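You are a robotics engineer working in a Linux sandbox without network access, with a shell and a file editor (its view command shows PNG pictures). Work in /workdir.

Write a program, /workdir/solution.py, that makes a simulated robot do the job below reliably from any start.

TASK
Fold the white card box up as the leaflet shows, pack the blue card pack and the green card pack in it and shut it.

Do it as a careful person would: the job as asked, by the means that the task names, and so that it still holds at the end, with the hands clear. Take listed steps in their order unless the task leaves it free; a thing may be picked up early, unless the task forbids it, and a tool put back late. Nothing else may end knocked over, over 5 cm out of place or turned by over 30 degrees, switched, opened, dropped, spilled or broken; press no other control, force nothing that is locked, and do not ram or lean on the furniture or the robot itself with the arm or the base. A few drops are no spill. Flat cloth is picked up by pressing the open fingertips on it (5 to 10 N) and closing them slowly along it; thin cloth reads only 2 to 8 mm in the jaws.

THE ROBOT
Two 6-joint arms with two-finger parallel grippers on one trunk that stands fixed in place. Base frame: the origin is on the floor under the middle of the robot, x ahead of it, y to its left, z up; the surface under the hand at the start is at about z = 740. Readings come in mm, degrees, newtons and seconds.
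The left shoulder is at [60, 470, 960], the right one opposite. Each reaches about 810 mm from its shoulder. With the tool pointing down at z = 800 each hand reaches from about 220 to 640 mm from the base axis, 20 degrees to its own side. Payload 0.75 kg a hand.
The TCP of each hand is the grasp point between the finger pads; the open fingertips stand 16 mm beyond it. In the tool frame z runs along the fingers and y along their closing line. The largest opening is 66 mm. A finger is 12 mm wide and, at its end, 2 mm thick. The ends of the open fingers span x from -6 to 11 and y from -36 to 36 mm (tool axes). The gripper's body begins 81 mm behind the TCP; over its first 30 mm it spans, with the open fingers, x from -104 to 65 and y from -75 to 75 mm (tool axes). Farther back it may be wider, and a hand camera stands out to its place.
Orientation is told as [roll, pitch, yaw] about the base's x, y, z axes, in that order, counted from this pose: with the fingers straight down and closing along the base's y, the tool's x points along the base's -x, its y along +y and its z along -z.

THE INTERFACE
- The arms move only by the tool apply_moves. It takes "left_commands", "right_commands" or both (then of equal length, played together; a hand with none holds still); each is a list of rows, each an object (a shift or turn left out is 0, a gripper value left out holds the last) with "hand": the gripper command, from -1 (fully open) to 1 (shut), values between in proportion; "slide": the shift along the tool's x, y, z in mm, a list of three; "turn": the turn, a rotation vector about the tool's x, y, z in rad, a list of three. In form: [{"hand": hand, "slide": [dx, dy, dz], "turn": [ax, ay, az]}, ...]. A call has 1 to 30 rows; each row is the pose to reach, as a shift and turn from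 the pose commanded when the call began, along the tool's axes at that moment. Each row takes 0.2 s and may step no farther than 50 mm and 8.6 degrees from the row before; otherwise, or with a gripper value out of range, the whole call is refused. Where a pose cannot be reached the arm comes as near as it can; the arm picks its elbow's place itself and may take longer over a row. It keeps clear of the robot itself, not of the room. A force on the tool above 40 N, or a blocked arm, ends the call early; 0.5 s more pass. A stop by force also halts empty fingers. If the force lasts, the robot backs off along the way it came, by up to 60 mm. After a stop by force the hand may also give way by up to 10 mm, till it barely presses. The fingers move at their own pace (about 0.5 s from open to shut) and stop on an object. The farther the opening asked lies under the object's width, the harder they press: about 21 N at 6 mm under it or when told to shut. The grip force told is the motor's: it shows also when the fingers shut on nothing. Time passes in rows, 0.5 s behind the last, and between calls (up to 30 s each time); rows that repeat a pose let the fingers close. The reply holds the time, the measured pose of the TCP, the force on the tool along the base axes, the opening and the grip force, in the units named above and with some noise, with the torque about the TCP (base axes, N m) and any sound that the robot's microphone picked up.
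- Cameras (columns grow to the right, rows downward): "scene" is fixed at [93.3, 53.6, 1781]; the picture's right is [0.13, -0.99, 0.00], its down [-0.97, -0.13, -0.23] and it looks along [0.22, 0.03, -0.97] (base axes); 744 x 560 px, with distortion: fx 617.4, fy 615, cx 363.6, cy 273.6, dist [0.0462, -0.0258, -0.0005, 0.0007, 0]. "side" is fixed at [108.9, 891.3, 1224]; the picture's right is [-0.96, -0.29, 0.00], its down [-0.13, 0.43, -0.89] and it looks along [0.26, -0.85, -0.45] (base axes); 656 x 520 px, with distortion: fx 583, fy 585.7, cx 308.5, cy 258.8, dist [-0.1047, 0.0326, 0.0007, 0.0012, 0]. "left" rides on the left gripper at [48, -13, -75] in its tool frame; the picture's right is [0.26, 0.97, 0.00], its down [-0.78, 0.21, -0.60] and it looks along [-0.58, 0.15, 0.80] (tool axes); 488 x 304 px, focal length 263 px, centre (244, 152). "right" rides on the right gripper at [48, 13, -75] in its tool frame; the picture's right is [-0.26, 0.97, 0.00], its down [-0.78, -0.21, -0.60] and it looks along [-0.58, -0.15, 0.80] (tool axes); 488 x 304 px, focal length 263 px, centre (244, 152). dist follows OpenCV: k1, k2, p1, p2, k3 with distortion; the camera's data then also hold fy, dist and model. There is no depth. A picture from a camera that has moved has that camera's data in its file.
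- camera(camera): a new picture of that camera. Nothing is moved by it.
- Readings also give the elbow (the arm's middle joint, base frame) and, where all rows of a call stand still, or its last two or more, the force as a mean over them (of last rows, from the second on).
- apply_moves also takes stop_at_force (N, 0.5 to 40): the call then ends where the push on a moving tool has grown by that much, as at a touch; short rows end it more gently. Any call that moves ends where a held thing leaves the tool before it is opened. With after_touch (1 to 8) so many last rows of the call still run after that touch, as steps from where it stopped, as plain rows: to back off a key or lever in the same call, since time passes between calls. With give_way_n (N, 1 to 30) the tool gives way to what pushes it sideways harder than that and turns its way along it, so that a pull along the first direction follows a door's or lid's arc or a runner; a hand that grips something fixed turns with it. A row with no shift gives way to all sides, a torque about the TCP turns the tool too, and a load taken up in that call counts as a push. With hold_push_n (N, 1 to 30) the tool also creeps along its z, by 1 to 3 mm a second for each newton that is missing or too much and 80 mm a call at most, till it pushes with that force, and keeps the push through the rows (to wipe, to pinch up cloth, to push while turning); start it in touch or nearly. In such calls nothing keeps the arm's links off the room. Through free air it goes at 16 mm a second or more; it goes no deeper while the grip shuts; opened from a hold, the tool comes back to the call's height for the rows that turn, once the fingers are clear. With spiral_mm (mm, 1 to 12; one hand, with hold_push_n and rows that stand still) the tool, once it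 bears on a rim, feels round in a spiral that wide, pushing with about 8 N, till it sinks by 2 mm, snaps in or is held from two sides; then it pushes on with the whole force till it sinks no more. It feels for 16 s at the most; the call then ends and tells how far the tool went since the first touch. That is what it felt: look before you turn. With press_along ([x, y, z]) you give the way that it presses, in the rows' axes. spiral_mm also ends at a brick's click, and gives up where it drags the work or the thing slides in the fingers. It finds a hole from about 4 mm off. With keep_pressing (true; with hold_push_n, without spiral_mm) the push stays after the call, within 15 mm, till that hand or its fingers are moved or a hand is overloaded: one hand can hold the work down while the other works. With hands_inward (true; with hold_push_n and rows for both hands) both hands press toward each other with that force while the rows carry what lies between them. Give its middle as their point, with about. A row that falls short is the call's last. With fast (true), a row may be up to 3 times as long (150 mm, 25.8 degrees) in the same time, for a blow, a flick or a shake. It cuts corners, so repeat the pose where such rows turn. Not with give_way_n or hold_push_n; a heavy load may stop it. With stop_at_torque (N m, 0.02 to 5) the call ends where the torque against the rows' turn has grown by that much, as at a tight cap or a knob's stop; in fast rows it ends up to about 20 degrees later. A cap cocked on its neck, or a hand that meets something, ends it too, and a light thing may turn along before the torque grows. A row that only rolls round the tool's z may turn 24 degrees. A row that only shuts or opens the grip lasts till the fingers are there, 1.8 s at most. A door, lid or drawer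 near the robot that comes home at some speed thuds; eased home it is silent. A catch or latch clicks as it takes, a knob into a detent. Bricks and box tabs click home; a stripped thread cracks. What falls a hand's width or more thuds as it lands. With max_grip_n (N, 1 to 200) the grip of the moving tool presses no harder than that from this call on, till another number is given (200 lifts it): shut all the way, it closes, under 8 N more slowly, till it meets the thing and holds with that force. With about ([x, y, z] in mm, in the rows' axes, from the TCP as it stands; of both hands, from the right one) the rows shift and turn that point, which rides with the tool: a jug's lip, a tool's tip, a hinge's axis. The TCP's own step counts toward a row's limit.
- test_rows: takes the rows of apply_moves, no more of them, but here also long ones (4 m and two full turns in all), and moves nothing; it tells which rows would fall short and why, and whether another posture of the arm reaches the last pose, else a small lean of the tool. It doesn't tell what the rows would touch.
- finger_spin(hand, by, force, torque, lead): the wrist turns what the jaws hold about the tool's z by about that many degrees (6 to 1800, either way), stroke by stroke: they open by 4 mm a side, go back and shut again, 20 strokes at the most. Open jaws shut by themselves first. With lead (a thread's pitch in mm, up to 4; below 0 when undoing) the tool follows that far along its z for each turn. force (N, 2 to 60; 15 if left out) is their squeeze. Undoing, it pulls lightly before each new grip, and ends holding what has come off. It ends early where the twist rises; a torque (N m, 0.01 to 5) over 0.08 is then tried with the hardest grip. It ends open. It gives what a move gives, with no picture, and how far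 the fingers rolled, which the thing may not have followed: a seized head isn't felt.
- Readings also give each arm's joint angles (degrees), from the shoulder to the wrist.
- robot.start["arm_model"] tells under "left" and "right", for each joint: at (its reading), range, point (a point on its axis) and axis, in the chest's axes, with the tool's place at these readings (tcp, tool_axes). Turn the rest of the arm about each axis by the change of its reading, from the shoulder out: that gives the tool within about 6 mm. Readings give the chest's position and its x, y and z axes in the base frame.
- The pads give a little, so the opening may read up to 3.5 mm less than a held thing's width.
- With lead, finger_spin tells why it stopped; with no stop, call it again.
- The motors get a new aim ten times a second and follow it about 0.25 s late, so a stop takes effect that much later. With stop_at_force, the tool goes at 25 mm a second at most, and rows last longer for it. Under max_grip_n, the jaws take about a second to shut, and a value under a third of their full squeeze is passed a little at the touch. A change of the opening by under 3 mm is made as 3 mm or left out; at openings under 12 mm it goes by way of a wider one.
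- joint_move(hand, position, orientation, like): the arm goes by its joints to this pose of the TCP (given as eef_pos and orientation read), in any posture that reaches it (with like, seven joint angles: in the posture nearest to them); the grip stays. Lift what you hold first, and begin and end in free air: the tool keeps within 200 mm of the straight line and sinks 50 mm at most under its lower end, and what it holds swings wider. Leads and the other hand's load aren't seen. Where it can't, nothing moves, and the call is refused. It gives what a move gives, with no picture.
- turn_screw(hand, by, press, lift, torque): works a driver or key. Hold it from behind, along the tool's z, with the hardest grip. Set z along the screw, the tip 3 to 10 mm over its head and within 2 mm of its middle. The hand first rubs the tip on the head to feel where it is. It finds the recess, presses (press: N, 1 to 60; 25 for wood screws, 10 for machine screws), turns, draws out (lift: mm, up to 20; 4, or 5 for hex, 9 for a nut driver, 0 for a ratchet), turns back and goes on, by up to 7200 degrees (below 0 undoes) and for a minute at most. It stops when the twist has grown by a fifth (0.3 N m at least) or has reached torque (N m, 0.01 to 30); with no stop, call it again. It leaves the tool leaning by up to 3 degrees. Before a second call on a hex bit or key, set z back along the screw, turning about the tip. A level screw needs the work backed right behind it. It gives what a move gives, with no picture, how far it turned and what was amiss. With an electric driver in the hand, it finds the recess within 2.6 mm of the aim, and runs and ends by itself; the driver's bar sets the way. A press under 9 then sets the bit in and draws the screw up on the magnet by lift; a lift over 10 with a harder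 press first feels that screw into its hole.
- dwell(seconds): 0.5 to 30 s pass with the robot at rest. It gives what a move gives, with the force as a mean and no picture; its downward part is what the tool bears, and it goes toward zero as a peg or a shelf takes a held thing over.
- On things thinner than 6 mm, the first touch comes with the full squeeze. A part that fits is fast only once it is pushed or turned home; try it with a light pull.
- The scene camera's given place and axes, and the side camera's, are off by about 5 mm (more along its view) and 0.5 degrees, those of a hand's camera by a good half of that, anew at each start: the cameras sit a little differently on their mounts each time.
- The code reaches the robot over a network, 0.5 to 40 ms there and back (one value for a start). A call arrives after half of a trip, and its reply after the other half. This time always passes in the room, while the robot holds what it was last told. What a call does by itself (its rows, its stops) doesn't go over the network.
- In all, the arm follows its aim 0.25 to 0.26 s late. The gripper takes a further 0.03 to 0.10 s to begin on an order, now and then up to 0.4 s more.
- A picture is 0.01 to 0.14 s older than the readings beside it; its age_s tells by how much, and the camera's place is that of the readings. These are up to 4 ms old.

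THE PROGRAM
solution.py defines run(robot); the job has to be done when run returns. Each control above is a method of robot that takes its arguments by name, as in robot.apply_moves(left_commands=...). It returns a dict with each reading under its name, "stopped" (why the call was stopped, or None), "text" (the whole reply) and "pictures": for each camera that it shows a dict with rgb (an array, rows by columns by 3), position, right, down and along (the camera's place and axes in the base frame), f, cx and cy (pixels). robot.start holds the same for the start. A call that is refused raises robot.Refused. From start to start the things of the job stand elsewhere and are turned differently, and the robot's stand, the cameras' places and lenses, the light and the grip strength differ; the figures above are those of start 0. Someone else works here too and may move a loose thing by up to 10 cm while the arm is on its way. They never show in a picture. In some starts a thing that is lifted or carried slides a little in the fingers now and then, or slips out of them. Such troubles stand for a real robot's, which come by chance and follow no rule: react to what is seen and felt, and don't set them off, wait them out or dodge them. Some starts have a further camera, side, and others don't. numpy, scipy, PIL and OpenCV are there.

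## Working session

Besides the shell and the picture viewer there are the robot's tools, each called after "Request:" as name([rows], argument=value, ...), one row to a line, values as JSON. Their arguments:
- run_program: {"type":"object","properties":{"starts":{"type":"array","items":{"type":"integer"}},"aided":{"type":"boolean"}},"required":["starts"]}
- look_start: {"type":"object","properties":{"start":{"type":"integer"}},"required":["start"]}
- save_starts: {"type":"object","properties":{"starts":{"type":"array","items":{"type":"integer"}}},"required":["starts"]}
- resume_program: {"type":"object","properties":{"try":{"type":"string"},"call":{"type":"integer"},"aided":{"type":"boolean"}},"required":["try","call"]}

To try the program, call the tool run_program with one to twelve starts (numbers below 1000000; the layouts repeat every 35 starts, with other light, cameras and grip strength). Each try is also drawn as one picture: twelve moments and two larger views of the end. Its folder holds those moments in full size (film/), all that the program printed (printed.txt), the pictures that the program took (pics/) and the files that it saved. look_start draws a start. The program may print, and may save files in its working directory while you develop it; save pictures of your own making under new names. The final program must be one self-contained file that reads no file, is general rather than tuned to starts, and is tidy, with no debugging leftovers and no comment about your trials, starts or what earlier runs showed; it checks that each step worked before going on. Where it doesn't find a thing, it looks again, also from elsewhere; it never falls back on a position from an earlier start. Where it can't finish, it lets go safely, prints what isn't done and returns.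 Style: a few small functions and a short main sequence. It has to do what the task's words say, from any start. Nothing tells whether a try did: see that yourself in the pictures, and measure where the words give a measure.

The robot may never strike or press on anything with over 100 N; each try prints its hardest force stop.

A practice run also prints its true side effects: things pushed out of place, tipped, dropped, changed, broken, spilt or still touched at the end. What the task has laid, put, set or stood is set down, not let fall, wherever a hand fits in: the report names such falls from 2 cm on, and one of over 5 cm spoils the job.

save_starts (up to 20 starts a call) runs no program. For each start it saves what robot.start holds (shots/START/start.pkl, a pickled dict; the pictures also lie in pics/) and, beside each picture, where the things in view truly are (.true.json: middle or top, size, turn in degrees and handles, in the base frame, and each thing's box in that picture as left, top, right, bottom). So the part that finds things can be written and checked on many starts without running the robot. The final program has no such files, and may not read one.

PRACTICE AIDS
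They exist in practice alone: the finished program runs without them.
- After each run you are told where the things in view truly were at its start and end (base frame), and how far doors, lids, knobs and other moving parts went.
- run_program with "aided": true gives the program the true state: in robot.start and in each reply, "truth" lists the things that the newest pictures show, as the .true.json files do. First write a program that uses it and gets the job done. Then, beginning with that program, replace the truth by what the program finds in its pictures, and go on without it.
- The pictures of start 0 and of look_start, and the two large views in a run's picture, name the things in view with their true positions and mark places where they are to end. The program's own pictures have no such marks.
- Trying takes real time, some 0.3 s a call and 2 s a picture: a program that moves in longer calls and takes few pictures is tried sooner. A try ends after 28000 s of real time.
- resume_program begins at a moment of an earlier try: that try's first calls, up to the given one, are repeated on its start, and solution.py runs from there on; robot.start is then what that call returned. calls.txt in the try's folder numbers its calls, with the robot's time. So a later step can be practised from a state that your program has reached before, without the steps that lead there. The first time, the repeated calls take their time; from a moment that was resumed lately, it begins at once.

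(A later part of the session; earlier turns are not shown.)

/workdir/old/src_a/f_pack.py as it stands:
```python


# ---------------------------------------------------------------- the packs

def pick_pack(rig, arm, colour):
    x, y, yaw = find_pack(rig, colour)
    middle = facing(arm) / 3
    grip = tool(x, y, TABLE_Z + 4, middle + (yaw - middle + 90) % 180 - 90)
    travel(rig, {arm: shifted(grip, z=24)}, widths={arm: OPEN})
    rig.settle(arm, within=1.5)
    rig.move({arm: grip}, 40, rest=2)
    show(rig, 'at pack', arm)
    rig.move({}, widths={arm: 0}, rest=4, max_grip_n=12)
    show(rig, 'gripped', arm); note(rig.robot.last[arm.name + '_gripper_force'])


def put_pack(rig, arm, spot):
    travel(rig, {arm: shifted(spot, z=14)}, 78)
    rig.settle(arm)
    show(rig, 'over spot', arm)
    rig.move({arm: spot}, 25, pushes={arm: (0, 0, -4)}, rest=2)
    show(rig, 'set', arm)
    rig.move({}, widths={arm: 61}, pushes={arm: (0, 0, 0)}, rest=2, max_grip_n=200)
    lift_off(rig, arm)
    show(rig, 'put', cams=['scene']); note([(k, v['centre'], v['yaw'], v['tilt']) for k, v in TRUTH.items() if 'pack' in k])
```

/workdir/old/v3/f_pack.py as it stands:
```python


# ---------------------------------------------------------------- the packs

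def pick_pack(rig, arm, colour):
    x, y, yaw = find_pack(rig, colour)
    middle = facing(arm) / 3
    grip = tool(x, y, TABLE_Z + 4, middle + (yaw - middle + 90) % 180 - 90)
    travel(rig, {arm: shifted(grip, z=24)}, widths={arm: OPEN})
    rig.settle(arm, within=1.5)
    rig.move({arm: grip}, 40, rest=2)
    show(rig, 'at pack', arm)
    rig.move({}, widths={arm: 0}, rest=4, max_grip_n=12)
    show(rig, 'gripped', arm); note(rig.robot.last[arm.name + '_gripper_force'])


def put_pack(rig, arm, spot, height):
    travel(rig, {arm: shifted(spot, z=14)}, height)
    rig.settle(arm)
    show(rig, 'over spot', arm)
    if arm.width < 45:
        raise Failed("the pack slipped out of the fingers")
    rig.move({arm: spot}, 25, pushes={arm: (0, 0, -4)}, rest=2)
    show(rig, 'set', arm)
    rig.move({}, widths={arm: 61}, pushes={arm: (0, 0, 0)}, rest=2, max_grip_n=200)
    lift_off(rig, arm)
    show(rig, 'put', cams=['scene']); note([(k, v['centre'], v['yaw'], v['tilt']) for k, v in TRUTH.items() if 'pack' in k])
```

```bash
cd /workdir && cat src/a_core.py src/c_setup.py
```

```text
"""Fold up the mailer box, put both card packs in it and shut it."""
import re
from contextlib import suppress
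from functools import partial

import cv2
import numpy as np
from scipy.ndimage import map_coordinates
from scipy.optimize import least_squares
from scipy.spatial.transform import Rotation

TABLE_Z = 740.0
DOWN = np.diag([-1.0, 1.0, -1.0])  # the tool's axes at orientation zero
TIP = np.array([3.0, 0.0, 16.0])  # middle of the fingertips, from the TCP in tool axes
WRIST = np.array([-3.0, 0.0, -216.0])  # from the fingertips
REACH = 575.0  # the farthest that the wrist is asked to be from its shoulder
OPEN = 66.0
JOINT_STIFFNESS = np.array([65, 280, 230, 80, 100, 20]) * 1e3  # N mm per radian
JOINT_SAG = np.radians([0, 0.24, 0.17, 0.62, 0.44, 0]) / 100  # for each mm of the hand's lever
JOINT_DRAG = np.radians([0.1, 0.66, 0.37, 0.1, 0.14, 0.14])  # how far friction keeps a joint behind its aim


class Failed(Exception):
    """A step could not be done."""


# ---------------------------------------------------------------- poses

def pose(position=(0, 0, 0), rotation=np.eye(3)):
    result = np.eye(4)
    result[:3, :3], result[:3, 3] = rotation, position
    return result


def rotation(axes, *degrees):
    return Rotation.from_euler(axes, degrees if len(axes) > 1 else degrees[0], degrees=True).as_matrix()


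def turn_of(matrix):
    return cv2.Rodrigues(np.ascontiguousarray(matrix[:3, :3]))[0].ravel()


def turned(vector):
    return cv2.Rodrigues(np.array(vector, float))[0]


def apply(frame, points):
    return np.asarray(points, float) @ frame[:3, :3].T + frame[:3, 3]


def on_table(x, y, yaw):
    return pose((x, y, TABLE_Z), rotation("z", yaw))


def tool(x, y, z, heading, tilt=0.0, spin=0.0, finger=0.0):
    """Fingertip pose: tilted from straight down so as to point toward heading, then spun.

    At spin 0 the fingers close across the heading. finger is the working point's place on the closing line.
    """
    axes = rotation("ZYZ", heading, -tilt, spin) @ DOWN
    return pose((x, y, z), axes) @ pose((0, -finger, 0))


def between(a, b, share):
    turn = turn_of(a[:3, :3].T @ b[:3, :3])
    return pose(a[:3, 3] + share * (b[:3, 3] - a[:3, 3]), a[:3, :3] @ turned(share * turn))


# ---------------------------------------------------------------- arms

class Arm:
    """One arm's kinematics. True joint angles are the read ones plus `zero`."""

    def __init__(self, name, start):
        model = start["arm_model"][name]
        self.name = name
        self.used = [i for i, axis in enumerate(model["axis"]) if any(axis)]
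        self.at = np.radians(model["at"])[self.used]
        self.limits = np.radians(model["range"])[self.used].T
        self.points = np.add(model["point"], start["chest position"])[self.used]
        self.axes = np.array(model["axis"])[self.used]
        tool_axes = Rotation.from_matrix(np.transpose(model["tool_axes"])).as_matrix()
        self.home = pose(np.add(model["tcp"], start["chest position"]), tool_axes) @ pose(TIP)
        self.zero, self.opening = np.zeros(6), OPEN
        self.read(start)
        self.restart()

    def forward(self, joints):
        """The fingertip pose and its Jacobian."""
        frame, points, axes = np.eye(4), [], []
        for point, axis, angle in zip(self.points, self.axes, joints - self.at):
            points.append(apply(frame, point))
            axes.append(frame[:3, :3] @ axis)
            turn = turned(axis * angle)
            frame = frame @ pose(point - turn @ point, turn)
        frame = frame @ self.home
        return frame, np.hstack([np.cross(axes, frame[:3, 3] - points), axes]).T

    def inverse(self, goal, joints):
        weight = np.array([1, 1, 1, 100, 100, 100])
        for _ in range(60):
            frame, jacobian = self.forward(joints)
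            error = weight * np.r_[goal[:3, 3] - frame[:3, 3], turn_of(goal[:3, :3] @ frame[:3, :3].T)]
            if np.abs(error).max() < 0.02:
                break
            jacobian = jacobian * weight[:, None]
            step = np.linalg.solve(jacobian.T @ jacobian + (4 + error @ error) * np.eye(6), jacobian.T @ error)
            joints = np.clip(joints + step, *self.limits)
        return joints

    def read(self, reply):
        axes = rotation("xyz", *reply[self.name + "_orientation"]) @ DOWN
        self.told = pose(reply[self.name + "_eef_pos"], axes) @ pose(TIP)
        self.readings = list(reply[self.name + "_joint angles"])
        self.joints = self.inverse(self.told, np.radians(self.readings)[self.used])
        self.width = reply[self.name + "_width"]
        self.force = np.array(reply.get(self.name + "_mean force", reply[self.name + "_contact_force"]))

    @property
    def pose(self):
        return self.forward(self.joints + self.zero)[0]

    @property
    def miss(self):
        """Where the fingertips are, from their goal."""
        return (self.pose - self.goal)[:3, 3]

    def restart(self):
        """Take the place where the arm stands as its goal and as what it was last told."""
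        self.goal, self.goal_joints = self.pose, self.joints + self.zero
        self.command = self.told
        self.drag, self.trim, self.push = np.zeros(6), np.zeros(6), np.zeros(3)

    def command_for(self, goal, push):
        """What to ask of the soft joints so that the fingertips come to goal and press with push."""
        joints = self.inverse(goal, self.goal_joints)
        self.drag = np.clip(self.drag + 3 * (joints - self.goal_joints), -JOINT_DRAG, JOINT_DRAG)
        self.goal, self.goal_joints, self.push = goal, joints, push
        jacobian = self.forward(joints)[1]
        levers = np.cross(jacobian[3:].T, 140 * goal[:3, 2])[:, 2] - jacobian[2]
        friction = self.drag * (1, levers[1] / 400, 1, 1, 1, 1)
        lag = jacobian[:3].T @ push / JOINT_STIFFNESS - JOINT_SAG * levers + friction
        return self.forward(joints - self.zero + lag + self.trim)[0]

    def steps_along(self, plan, moments):
        """The (command, opening) for each moment, given as (leg, share), of a plan of (goal, push, opening)."""
        self.goal_joints = self.inverse(self.goal, self.joints + self.zero)
        steps, command = [], self.command
        for leg, share in moments:
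            goals, *others = zip(*plan[leg:leg + 2])
            push, opening = [a + share * (b - a) for a, b in others]
            wanted = self.command_for(between(*goals, share), push)
            command = between(command, wanted, 1 / max(1, stride(command, wanted)))
            steps.append((command, opening))
        return steps

    def row(self, command, opening):
        span = pose(TIP) @ np.linalg.inv(self.command) @ command @ pose(-TIP)
        return {"hand": float(1 - 2 * opening / OPEN), "slide": span[:3, 3].tolist(),
                "turn": Rotation.from_matrix(span[:3, :3]).as_rotvec().tolist()}

    def stretch(self, goal):
        """How far the wrist is from the shoulder at this goal."""
        return np.linalg.norm(apply(goal, WRIST) - self.points[1])


def stride(start, end):
    """The way from one pose to another, in parts of the longest row that the robot takes."""
    span = np.linalg.inv(start) @ end
    return max(np.linalg.norm(span[:3, 3]) / 47, np.linalg.norm(turn_of(span)) / 0.145)


def rows_needed(start, end, speed):
    """How many rows it takes from one (goal, push, opening) to the next."""
    way, push = np.linalg.norm((end[0] - start[0])[:3, 3]), np.linalg.norm(end[1] - start[1])
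    return 1 + int(max(way / (0.2 * speed), 1.3 * stride(start[0], end[0]) + push / 5))


class Rig:
    """Both arms and the cameras. Goals are true fingertip poses in the base frame."""

    def __init__(self, robot):
        self.robot = robot
        self.left, self.right = self.arms = Arm("left", robot.start), Arm("right", robot.start)
        self.cameras = {name: Camera(getattr(self, name, None)) for name in robot.start["pictures"]}
        self.views, self.clicks, self.adrift = [], 0, True

    def read(self, reply):
        for arm in self.arms:
            arm.read(reply)
        self.clicks += "".join(re.findall(r"heard:.*", reply["text"])).count("click")

    def wait(self, seconds):
        self.read(self.robot.dwell(seconds=seconds))

    def look(self, name):
        return View(self.robot.camera(camera=name)["pictures"][name], self.cameras[name])

    def move(self, paths, speed=150.0, widths=None, pushes=None, rest=1, **options):
        """Lead the arms in step through their goals; an opening and a push may be given for each goal."""
        widths, pushes = widths or {}, pushes or {}
        legs = max([np.size(path) // 16 for path in paths.values()], default=1)
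        plans = {arm: [(arm.goal, arm.push, arm.opening),
                       *zip(np.broadcast_to(paths.get(arm, arm.goal), (legs, 4, 4)),
                            np.broadcast_to(pushes.get(arm, arm.push), (legs, 3)),
                            np.broadcast_to(widths.get(arm, arm.opening), legs))]
                 for arm in self.arms if arm in {*paths, *widths, *pushes}}
        counts = [max(rows_needed(*plan[leg:leg + 2], speed) for plan in plans.values()) for leg in range(legs)]
        moments = [(leg, (row + 1) / count) for leg, count in enumerate(counts) for row in range(count)]
        steps = {arm: arm.steps_along(plan, moments + moments[-1:] * rest) for arm, plan in plans.items()}
        for first in range(0, len(moments) + rest, 30):
            self.send({arm: rows[first:first + 30] for arm, rows in steps.items()}, options)

    def send(self, steps, options):
        reply = self.robot.apply_moves(
            **{arm.name + "_commands": [arm.row(*step) for step in rows] for arm, rows in steps.items()}, **options)
        self.read(reply)
        self.views = []
        for arm, rows in steps.items():
            arm.command, arm.opening = rows[-1]
        short = "out of reach" in reply["text"]
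        self.adrift |= short or bool(reply["stopped"])
        emptied = re.search(r"row (\d+).*left the tool", reply["stopped"] or "")
        if emptied:  # card that folds between the fingers gives this stop too; callers check what they hold
            steps = {arm: steps.get(arm, [(arm.command, arm.opening)] * len(rows))[max(int(emptied[1]) - 2, 0):]
                     for arm in self.arms}
            for arm in self.arms:
                arm.command = arm.told
            self.send(steps, options)
        elif reply["stopped"] or short and any(stride(arm.told, arm.command) > 1 for arm in steps):
            for arm in self.arms:
                arm.restart()
            raise Failed(reply["stopped"] or "a pose is out of reach")

    def anchor(self):
        """After a stop, what the robot takes as its command is known only roughly: give it anew, in free air."""
        for arm in self.arms if self.adrift else ():
            tcp = arm.command @ pose(-TIP, DOWN)
            angles = Rotation.from_matrix(tcp[:3, :3]).as_euler("xyz", degrees=True)
            self.read(self.robot.joint_move(
                hand=arm.name, position=tcp[:3, 3].tolist(), orientation=angles.tolist(), like=arm.readings))
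        self.adrift = False

    def settle(self, *arms, within=2.0):
        """In free air, take out what is left between the fingertips and their goals."""
        for _ in range(4):
            astray = [arm for arm in arms if np.linalg.norm(arm.miss) > within]
            if not astray:
                return
            for arm in astray:
                error = arm.goal_joints - arm.joints - arm.zero
                slack = np.clip(arm.drag + 4 * error, -JOINT_DRAG, JOINT_DRAG) - arm.drag
                arm.drag, arm.trim = arm.drag + slack, np.clip(arm.trim + 0.8 * (error - slack / 4), -0.03, 0.03)
            self.move({arm: arm.goal for arm in astray})


# ---------------------------------------------------------------- moving about

def shifted(goal, x=0.0, y=0.0, z=0.0):
    return pose((x, y, z)) @ goal


def lowered(goal, z, opening=OPEN):
    """The goal at that height at which the fingertips' lowest corner is z above the table."""
    return shifted(goal, z=TABLE_Z + z + 4.9 * abs(goal[2, 0]) + opening / 2 * abs(goal[2, 1]) - goal[2, 3])


def raised(goal, height):
    return shifted(goal, z=max(0, TABLE_Z + height - goal[2, 3]))


def facing(arm):
    """The heading from this arm's side toward the other."""
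    return -90 if arm.name == "left" else 90


def lift_off(rig, *arms, height=85):
    rig.move({arm: [arm.goal, raised(arm.goal, height)] for arm in arms}, 120, pushes={arm: (0, 0, 0) for arm in arms})


def travel(rig, goals, height=85, widths=None):
    """Go to the goals over the top of the box."""
    for arm in goals:
        arm.trim = np.zeros(6)
    paths = {arm: [raised(arm.goal, height), raised(goal, height), goal] for arm, goal in goals.items()}
    rig.move(paths, widths=widths)


def park(rig, *arms):
    goals = {rig.left: tool(380, 520, 930, -60), rig.right: tool(380, -470, 930, 60)}
    arms = arms or rig.arms
    for arm in arms:
        arm.trim = np.zeros(6)
    rig.move({arm: [arm.goal, raised(arm.goal, 90), goals[arm]] for arm in arms}, 180,
             pushes={arm: (0, 0, 0) for arm in arms})


# ---------------------------------------------------------------- looking

def overview(rig):
    """What the fixed cameras see with the hands out of the way."""
    if not rig.views:
        park(rig)
        rig.anchor()
        rig.views = [rig.look(name) for name in ("scene", "side") if name in rig.cameras]
    return rig.views


def hand_views(rig, postures, middle=0.0):
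    """What each hand's camera sees from these postures, mirrored for the two hands about y = middle."""
    views = []
    for arm, side in ((rig.left, -1), (rig.right, 1)):
        for x, y, z, heading, tilt, spin in postures:
            goal = tool(x, middle - side * y, TABLE_Z + z, side * heading, tilt, side * spin)
            rig.move({arm: goal}, 200, widths={arm: OPEN}, rest=3)
            views.append(rig.look(arm.name))
        park(rig, arm)
    return views


def search(rig, thing, find):
    """Find a thing with the fixed cameras or, failing that, with the hands' cameras from all along the table."""
    found = find(overview(rig))
    if found is None:
        close = hand_views(rig, [(330, 430, 220, 10, -10, 0), (330, 140, 260, 30, -10, 0)])
        found = find(overview(rig) + close)
    if found is None:
        raise Failed(f"{thing} is not to be seen")
    return found


def observe(rig, box, expected=None):
    box.state = search(rig, "the box", lambda views: fit_box(views, box.state, expected or {}))
    compare(rig, box)


def table_edge(rig):
    """The x of the table's near edge, or of the robot's body where that hides it."""
    view, xs = overview(rig)[0], np.arange(150, 330, 2.0)
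    share = np.mean(view.from_above(view.card_or_table(), xs, np.arange(-450, 550, 5.0), TABLE_Z) < 0, axis=1)
    return xs[np.argmax(share > 0.5 * np.median(share[-30:]))]


def find_box(rig):
    """Find the flat blank, look at it from many postures, and fit the arms and cameras to what is seen."""
    postures = [(340, 150, 110, 60, 20, 20), (360, 100, 90, 80, 5, -60), (340, 130, 130, 85, -15, 0),
                (350, 110, 80, 70, 25, 80), (330, 190, 70, 90, 35, 0), (340, 60, 120, 60, 10, 130)]
    for _ in range(3):
        place = search(rig, "the flat box", find_blank)
        views = hand_views(rig, postures, place[1] / 2) + overview(rig)
        if np.abs(search(rig, "the flat box", find_blank) - place).max() > 3:
            continue
        place, agreement = fit_rig(rig, views, place)
        note("calibrated", place, agreement, np.degrees(rig.left.zero), np.degrees(rig.right.zero))
        if agreement > 0.5:
            box = Box(place)
            for camera in rig.cameras.values():
                camera.white = np.median([view.white for view in views if view.camera is camera], axis=0)
            for view in overview(rig):
                view.camera.backdrop = backdrop(view, box)
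            return box
    raise Failed("the cameras do not agree on where the flat box lies")
```

```bash
cd /workdir && cat src/d_fold.py src/f_pack.py
```

```text
# ---------------------------------------------------------------- folding

HOME = (358, -10, 0)
SIDES = {1: "far", -1: "near"}


def aim(arm, frame, x, y, tilt):
    """A fingertip pose on the card, tilted toward the arm's side by at least this much and enough to reach."""
    while arm.stretch(frame @ tool(x, y, 0, facing(arm), tilt)) > REACH and tilt < 42:
        tilt += 2
    return lowered(frame @ tool(x, y, 0, facing(arm), tilt), CARD)


def press_down(rig, goals, force, opening=OPEN):
    """Set the fingertips on the card and bear down on it."""
    travel(rig, {arm: shifted(goal, z=12) for arm, goal in goals.items()}, widths={arm: opening for arm in goals})
    rig.move({arm: [goal, goal] for arm, goal in goals.items()}, 30,
             pushes={arm: [(0, 0, -2), (0, 0, -force)] for arm in goals})


def hold(rig, box, arm, x, y, tilt=30, opening=OPEN):
    press_down(rig, {arm: aim(arm, box.frame, x, y, tilt)}, 18, opening)


def drag(rig, paths, force, friction, opening=OPEN):
    """Bear down at the start of each path and draw what lies under the fingertips along it."""
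    def push(path):
        way = (path[-1] - path[0])[:2, 3]
        way /= np.linalg.norm(way) + 2
        return np.r_[force * friction * way, 7 * min(way[0], 0) - force]  # joint friction lightens a hand that draws in

    press_down(rig, {arm: path[0] for arm, path in paths.items()}, force, opening)
    rig.move(paths, 50, pushes={arm: push(path) for arm, path in paths.items()}, rest=2)


def bring_box(rig, box, place, shift):
    """Shift the box until it is seen to stand at this place."""
    for _ in range(5):
        if (np.abs(box.place - place) < (7, 18, 4)).all():
            return
        shift(rig, box, place)
        observe(rig, box)
    raise Failed("the box does not come to its place")


def slide(rig, box, place):
    """Slide the box over the table, with both hands bearing on it well clear of the robot's body."""
    def awkwardness(spot):
        return max(75, *(abs(apply(frame, (*spot, 0))[0] - 380) for frame in (box.frame, on_table(*place))))

    def hand(arm, y):
        on_ears = [(x, 110 * np.sign(y)) for x in (50, -50, 80, -80) if box.state["far side"] < 10]
        spot = apply(box.frame, (*min([(0, y), (25, y), (-25, y)] + on_ears, key=awkwardness), 0))
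        return aim(arm, on_table(*spot[:2], 15 * np.sign(y)), 0, 0, 8)

    hands = {rig.left: hand(rig.left, 105), rig.right: hand(rig.right, -150)}
    moves = [on_table(*stop) @ np.linalg.inv(box.frame) for stop in np.linspace(box.place, place, 6)]
    drag(rig, {arm: [move @ start for move in moves] for arm, start in hands.items()}, 14, 0.46)


class Crease:
    """A crease that lies on the table, with the hand that works on the panel beyond it."""

    def __init__(self, box, arm, x, y, outward, width, heading, tilt):
        self.arm, self.width = arm, width
        self.frame = box.frame @ pose((x, y, CARD / 2), rotation("z", outward))
        self.posture = pose(rotation=rotation("y", 7)) @ tool(0, 0, 0, heading - outward, tilt)

    def hand(self, radius, angle):
        """The pose that puts the lowest corner of the outer fingertip on this place round the crease."""
        goal = self.frame @ pose(rotation("y", -angle) @ (radius, 0, 0)) @ self.posture
        return shifted(goal @ pose((0, -np.sign(self.posture[0, 1]) * OPEN / 2, 0)), z=4.9 * abs(goal[2, 0]))

    def force(self, angle, inward, onward):
        """A push toward the crease and onward round it."""
        return self.frame[:3, :3] @ rotation("y", -angle) @ (-inward, 0, onward)


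def pry_up(rig, crease, holder):
    """Raise a flat panel: thrust a fingertip against its edge, and carry the edge up by friction."""
    arm, weight = crease.arm, holder.push
    beside, against = [lowered(crease.hand(crease.width + gap, 0), -1) for gap in (6.5, 0)]
    travel(rig, {arm: shifted(beside, z=14)}, widths={arm: OPEN})
    rig.settle(arm, within=3)
    rig.move({arm: [beside, against]}, 25, pushes={arm: [(0, 0, -2), crease.force(0, 5, -3.3)]})
    show(rig, 'beside', arm, holder, frame=crease.frame)
    for angles in ([0], [7, 14, 21], [30, 41, 52]):
        lifts = np.interp(angles, (0, 7, 21, 60), (-3, 1.5, 4, 3))
        forces = np.array([crease.force(a, 14 * (1 - a / 250), lift) for a, lift in zip(angles, lifts)])
        rig.move({arm: [shifted(crease.hand(crease.width, a), z=-1.5) for a in angles]}, 15, rest=2,
                 pushes={arm: forces, holder: weight - forces * (0.8, 0.8, 0)})
        show(rig, 'pry %d' % angles[-1], arm, frame=crease.frame)
    rig.wait(4)
    rig.move({arm: [arm.goal, shifted(arm.goal, z=25)]}, 60, pushes={arm: (0, 0, 0), holder: weight})
    show(rig, 'pried')


def fold_over(rig, crease, holder, top):
    """Push a raised panel over to this angle, and keep it there while the crease sets."""
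    arm, weight, radius = crease.arm, holder.push, crease.width - 14
    travel(rig, {arm: crease.hand(crease.width + 4, 7)}, widths={arm: OPEN})
    for angles in ([35, 55, 75], np.linspace(95, top, 4)):
        forces = np.array([crease.force(a, 0, a / 27) for a in angles])
        rig.move({arm: [crease.hand(radius - 8 * (a < 90), a) for a in angles]}, 30, rest=2,
                 pushes={arm: forces, holder: weight - forces * (0.8, 0.8, 0)})
    rig.wait(10)
    show(rig, 'held', arm, frame=crease.frame)
    rig.move({arm: [crease.hand(radius, a) for a in np.linspace(top, 70, 4)]}, 50,
             pushes={arm: (0, 0, 0), holder: weight})
    lift_off(rig, arm)


def raise_side(rig, box, side):
    left, right = rig.arms

    def crease(y):
        return Crease(box, right, 86.4 * side, y, 90 - 90 * side, 58, 90, 28)

    ahead = np.clip(table_edge(rig) + 137, 354, 382)  # the prying finger needs the table under it
    bring_box(rig, box, (318, -10, 0) if side > 0 else (ahead, -10, 26), slide)
    hold(rig, box, left, -30 * side, -30, opening=40)
    pry_up(rig, crease(-60), left)
    lift_off(rig, left)
    hold(rig, box, left, -30 * side, 55, opening=40)
    fold_over(rig, crease(-45), left, 141)


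def fold_ear(rig, box, side, end, start=0):
    """Sweep an ear round with a fingertip low down, where it does not bend the side wall."""
    arm = rig.left if end > 0 else rig.right
    flip = np.array([side, end, 1])

    def hand(angle, opening):
        radius = np.interp(angle, (30, 85, 110, 150), (46, 40, 39, 46))
        height = np.interp(angle, (30, 85, 163), (13, 25, 12))
        spot = flip * ((86.4, 70.6, height) + rotation("z", angle) @ (2 + 4 * np.sin(np.radians(angle)), radius, 0))
        lean = rotation("y", -side * np.interp(angle, (85, 145), (0, 24)))
        return box.frame @ pose(spot, lean) @ tool(0, 0, 0, facing(arm), 26, finger=side * end * opening / 2)

    def sweep(*angles, effort=1 / 28):
        openings = np.interp(angles, (0, 30, 85, 110), (50, 30, 30, 0))
        pushes = [box.frame[:3, :3] @ (flip * (rotation("z", angle) @ (-effort * angle, 0, 0))) for angle in angles]
        rig.move({arm: list(map(hand, angles, openings))}, 45, widths={arm: openings}, pushes={arm: pushes})

    travel(rig, {arm: hand(start - 48, 63)}, widths={arm: 63})
    sweep(*[angle for angle in (0, 30, 60, 85) if angle >= start])
    if np.linalg.norm(arm.miss) > 13:
        raise Failed("the ear has caught on something")
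    sweep(110, 135, 163 if side > 0 else 155)
    show(rig, 'ear', arm, frame=box.frame)
    sweep(130, 110, effort=1 / 70)
    rig.wait(7)
    rig.move({arm: hand(70, 14)}, widths={arm: 14}, pushes={arm: (0, 0, 0)})
    lift_off(rig, arm)


def fold_ears(rig, box, end):
    bring_box(rig, box, HOME, slide)
    if end > 0:
        hold(rig, box, rig.right, 0, -55, 38)
    else:
        hold(rig, box, rig.left, 0, 57, 38, 0)
    for side, name in SIDES.items():
        if box.state[f"{name} {'back' if end > 0 else 'front'} ear"] < 75:
            fold_ear(rig, box, side, end)


def hold_rim(rig, box):
    press_down(rig, {rig.right: box.frame @ tool(0, -56, 61, 90, 55)}, 22)


def square_ears(rig, box):
    """Fold the back ears in again, so that they leave room for the back wall."""
    hold_rim(rig, box)
    for side in (1, -1):
        fold_ear(rig, box, side, 1, 60)


def take_side(rig, box, arm, side=1):
    """Pinch a side wall, which sets it upright. Gives the hand's pose in the box's frame."""
    grip = tool(86.4 * side, -facing(arm) / 9, 32, facing(arm), 25)
    travel(rig, {arm: box.frame @ grip}, widths={arm: 60})
    rig.move({}, widths={arm: 0}, rest=3)
    show(rig, 'side taken', arm, frame=box.frame)
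    return grip


def let_go(rig, arm):
    rig.move({arm: [arm.goal] * 2}, widths={arm: [arm.opening, 56]}, pushes={arm: (0, 0, 0)}, rest=3, max_grip_n=200)


def get_under(rig, box, arm, x, edge):
    """Lift the box by its far side and set it down with this edge on the arm's fingers. The other hand holds on."""
    holder = rig.left if arm is rig.right else rig.right
    grip = take_side(rig, box, holder)
    before, under = [box.frame @ tool(x, edge + np.sign(edge) * gap, 9, facing(arm), 52) for gap in (20, -14)]
    travel(rig, {arm: before}, widths={arm: 24})
    rig.move({holder: box.frame @ pose((-110, 0, 0), rotation("y", -14)) @ shifted(grip, x=110)}, 40, rest=2)
    show(rig, 'lifted', holder, frame=box.frame)
    rig.move({arm: under}, 50)
    rig.move({holder: [box.frame @ grip] * 2}, 40, pushes={holder: [(0, 0, 0), (0, 0, -16)]}, rest=2)
    show(rig, 'under', arm, holder, frame=box.frame)


def raise_front(rig, box):
    """Push the front wall upright by its far end, and on until the crease along its top gives."""
    left, right = rig.arms

    def hand(front, rim):
        spot = rotation("x", -front) @ ((0, -58, 0) + rotation("x", -rim) @ (0, -42, -4))
        return box.frame @ tool(*spot + (55, -74.1, CARD / 2), 90, 58)

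    if box.state["front"] < 10:
        bring_box(rig, box, HOME, slide)
    take_side(rig, box, left, -1)
    let_go(rig, left)
    get_under(rig, box, right, 55, -196)
    for way, push in (([(15, 0), (35, 0)], 1), ([(55, 5), (75, 10)], 3), ([(88, 15)], 5),
                      ([(90, 35)], 5), ([(90, 55)], 4)):
        rig.move({right: [hand(*stop) for stop in way]}, 40, rest=2,
                 pushes={right: (0, push, 0), left: (0, -push, -16)})
        show(rig, 'front', right, frame=box.frame)
    rig.wait(6)
    rig.move({right: [hand(90, 0), hand(50, 0)]}, pushes={right: (0, 0, 0), left: (0, 0, 0)})
    let_go(rig, left)


def hold_sides_up(rig, box):
    """Lay the left fingers across the back ears and draw them together: the sides stand upright and the box is held."""
    left = rig.left
    over, resting, drawn = [box.frame @ tool(0, 27, z, -90, 62) for z in (66, 50, 44)]
    travel(rig, {left: over}, widths={left: OPEN})
    rig.settle(left)
    rig.move({left: resting}, 20, pushes={left: (0, 0, -7)}, rest=2)
    show(rig, 'resting', left, frame=box.frame)
    rig.move({left: drawn}, 4, widths={left: 46}, rest=2)
    show(rig, 'drawn', left, frame=box.frame)
    rig.move({left: shifted(drawn, z=4)}, widths={left: 52}, rest=2)
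    rig.move({}, pushes={left: (0, 0, -14)}, rest=2)
    show(rig, 'pressed', left, frame=box.frame)


def on_inner_wall(box, front, bend, radius, lean, opening):
    """The pose with the leading fingertip on the inner wall, for these angles of the front wall and the roll."""
    spot = rotation("x", -bend / 2) @ (0, -6.8, 0) + rotation("x", -bend) @ (0, -radius, 0)
    spot = rotation("x", -front) @ (spot - (0, 58, 0)) + (50, -74.1, CARD / 2)
    return box.frame @ pose(spot, rotation("x", lean)) @ tool(0, 0, 0, 0, finger=opening / 2)


def roll_front(rig, box):
    left, right = rig.arms

    def astride(opening):
        return box.frame @ pose((50, -75.5 + opening / 2, 11), rotation("x", -5)) @ tool(0, 0, 0, 0)

    hold_sides_up(rig, box)
    travel(rig, {right: on_inner_wall(box, 30, 20, 48, 35, 62)}, 140, {right: 62})
    up = [(50, 30, 48, 32, 62), (70, 40, 48, 26, 62), (84, 55, 48, 18, 62), (85, 75, 48, 14, 62), (85, 90, 48, 10, 62)]
    over = [(86, 110, 47, 6, 62), (87, 130, 46, 2, 56), (88, 150, 45, -2, 42)]
    for way in (up, over):
        rig.move({right: [on_inner_wall(box, *stop) for stop in way]}, 30, rest=2,
                 widths={right: [stop[-1] for stop in way]})
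        show(rig, 'roll', right, left, frame=box.frame)
    for push in (4, 8, 12):
        if right.pose[2, 3] > TABLE_Z + 14:
            rig.move({right: astride(29)}, 15, widths={right: 29}, pushes={right: (0, 0, -push)}, rest=3)
            show(rig, 'down', right, frame=box.frame)
    rig.wait(8)
    rig.move({right: astride(9.5)}, 6, widths={right: 0}, pushes={right: (0, 0, 0)}, rest=3)
    show(rig, 'pinch', right, frame=box.frame)
    press_tabs(rig, box)


def press_tabs(rig, box):
    """While the right hand keeps the double wall shut, press on its top until the tabs click into their slots."""
    left, right = rig.arms
    rig.move({}, pushes={right: (0, 0, -6)}, max_grip_n=10)
    rig.move({left: [left.goal, shifted(left.goal, z=55)]}, pushes={left: (0, 0, 0)})
    over, on = [box.frame @ tool(-56, -80, z, -74, 56, 45) for z in (82, 65)]
    travel(rig, {left: over}, 100, {left: 0})
    for force in (12, 20, 26):
        if rig.clicks < 2:
            rig.move({left: on}, 25, pushes={left: (0, 0, -force)}, rest=12)
            show(rig, 'press %d' % force, left, right, frame=box.frame)
    park(rig, left)
    let_go(rig, right)
    hold_rim(rig, box)
    rig.wait(6)
    show(rig, 'seated', right, frame=box.frame)


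# ---------------------------------------------------------------- the packs

SLOTS = {"blue": (31, 8), "green": (-31, 8)}  # where the packs go, in the box's frame
BUSY = [(150, 520, -275, 335), (345, 420, -355, 460), (-100, 235, -900, 900)]  # the box, low hands, the robot


def locate_pack(rig, colour):
    """The pack's place, and the arm that is nearer to it."""
    place = search(rig, f"the {colour} pack", lambda views: find_pack(views, colour))
    compare_pack(rig, colour, place)
    return place, rig.left if place[1] > 0 else rig.right


def lies_well(arm, x, y, margin):
    """Whether a pack here is out of the way of the folding and within easy reach."""
    return arm.stretch(tool(x, y, TABLE_Z, 0)) + margin < 600 and not any(
        x0 - margin < x < x1 + margin and y0 - margin < y < y1 + margin for x0, x1, y0, y1 in BUSY)


def free_spot(rig, arm, place):
    """The bare piece of table nearest to the pack where it would lie well, if there is one."""
    view, xs, ys = overview(rig)[0], np.arange(200, 640, 5.0), np.arange(-640, 700, 5.0)
    distance = np.hypot(xs[:, None] - place[0], ys - place[1])
    bare = np.float32((view.from_above(view.card_or_table(), xs, ys, TABLE_Z) < 0) | (distance < 65))
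    spots = [(distance[i, j], xs[i], ys[j]) for i, j in np.argwhere(cv2.blur(bare, (21, 21), borderType=0) > 0.97)
             if distance[i, j] < 350 and lies_well(arm, xs[i], ys[j], 65)]
    return min(spots)[1:] if spots else None


def slide_pack_aside(rig, box, colour):
    """If the pack lies badly, draw it over the table with the fingertips to where it lies well."""
    for _ in range(3):
        place, arm = locate_pack(rig, colour)
        if box.height_under(place) or lies_well(arm, *place[:2], 50) or not (spot := free_spot(rig, arm, place)):
            return
        note('aside', colour, place, spot)
        start = shifted(aim(arm, on_table(0, 0, 0), max(place[0], 228), place[1], 0), z=PACK[2] - 4.5)
        drag(rig, {arm: [start, shifted(start, *(spot - place[:2]))]}, 8, 0.25, 20)
        observe(rig, box)


def take_pack(rig, box, colour):
    """Look at the pack from close by, then grip it by its long sides. Gives the arm that holds it."""
    place, arm = locate_pack(rig, colour)
    base = box.height_under(place)

    def hand(back, height):
        least = facing(arm) / 3 - 90
        return tool(*place[:2], TABLE_Z + height, least + (place[2] - least) % 180) @ pose((back, 0, 0))

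    travel(rig, {arm: hand(20, 75 + base)}, 120, {arm: OPEN})
    rig.move({arm: arm.goal}, rest=2)
    closer = find_pack([rig.look(arm.name)], colour, base + PACK[2])
    compare_pack(rig, colour, closer, 'close')
    if closer is None or np.linalg.norm((closer - place)[:2]) > 20:
        raise Failed(f"the {colour} pack is no longer where it was")
    place = closer
    rig.move({arm: [hand(0, 70 + base), hand(0, 28 + base)]})
    rig.settle(arm, within=1.5)
    rig.move({arm: hand(0, 4 + base)}, 40, rest=2)
    if arm.miss[2] > 7:
        raise Failed("a finger has come down on something")
    rig.move({}, widths={arm: 0}, rest=4, max_grip_n=12)
    show(rig, 'gripped', arm)
    check_grip(arm)
    return arm


def check_grip(arm):
    if not PACK[1] - 4 < arm.width < PACK[1] + 2:
        raise Failed("the pack is not in the fingers")


def stow_pack(rig, box, colour):
    bring_box(rig, box, HOME, carry)
    slide_pack_aside(rig, box, colour)
    arm = take_pack(rig, box, colour)
    slot = box.frame @ tool(*SLOTS[colour], CARD + 4, facing(arm))
    travel(rig, {arm: shifted(slot, z=70)}, 120 if arm.goal[1, 3] > slot[1, 3] else 85)
    check_grip(arm)
    rig.move({arm: shifted(slot, z=14)}, 60)
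    rig.move({arm: slot}, 25, pushes={arm: (0, 0, -3)}, rest=2)
    show(rig, 'set', arm)
    check_grip(arm)
    rig.move({}, widths={arm: 61}, pushes={arm: (0, 0, 0)}, rest=2, max_grip_n=200)
    lift_off(rig, arm, height=120)
    observe(rig, box)
    x, y = box.local(locate_pack(rig, colour)[0])
    if abs(x) > 68 or abs(y) > 55:
        raise Failed(f"the {colour} pack does not lie in the box")
```

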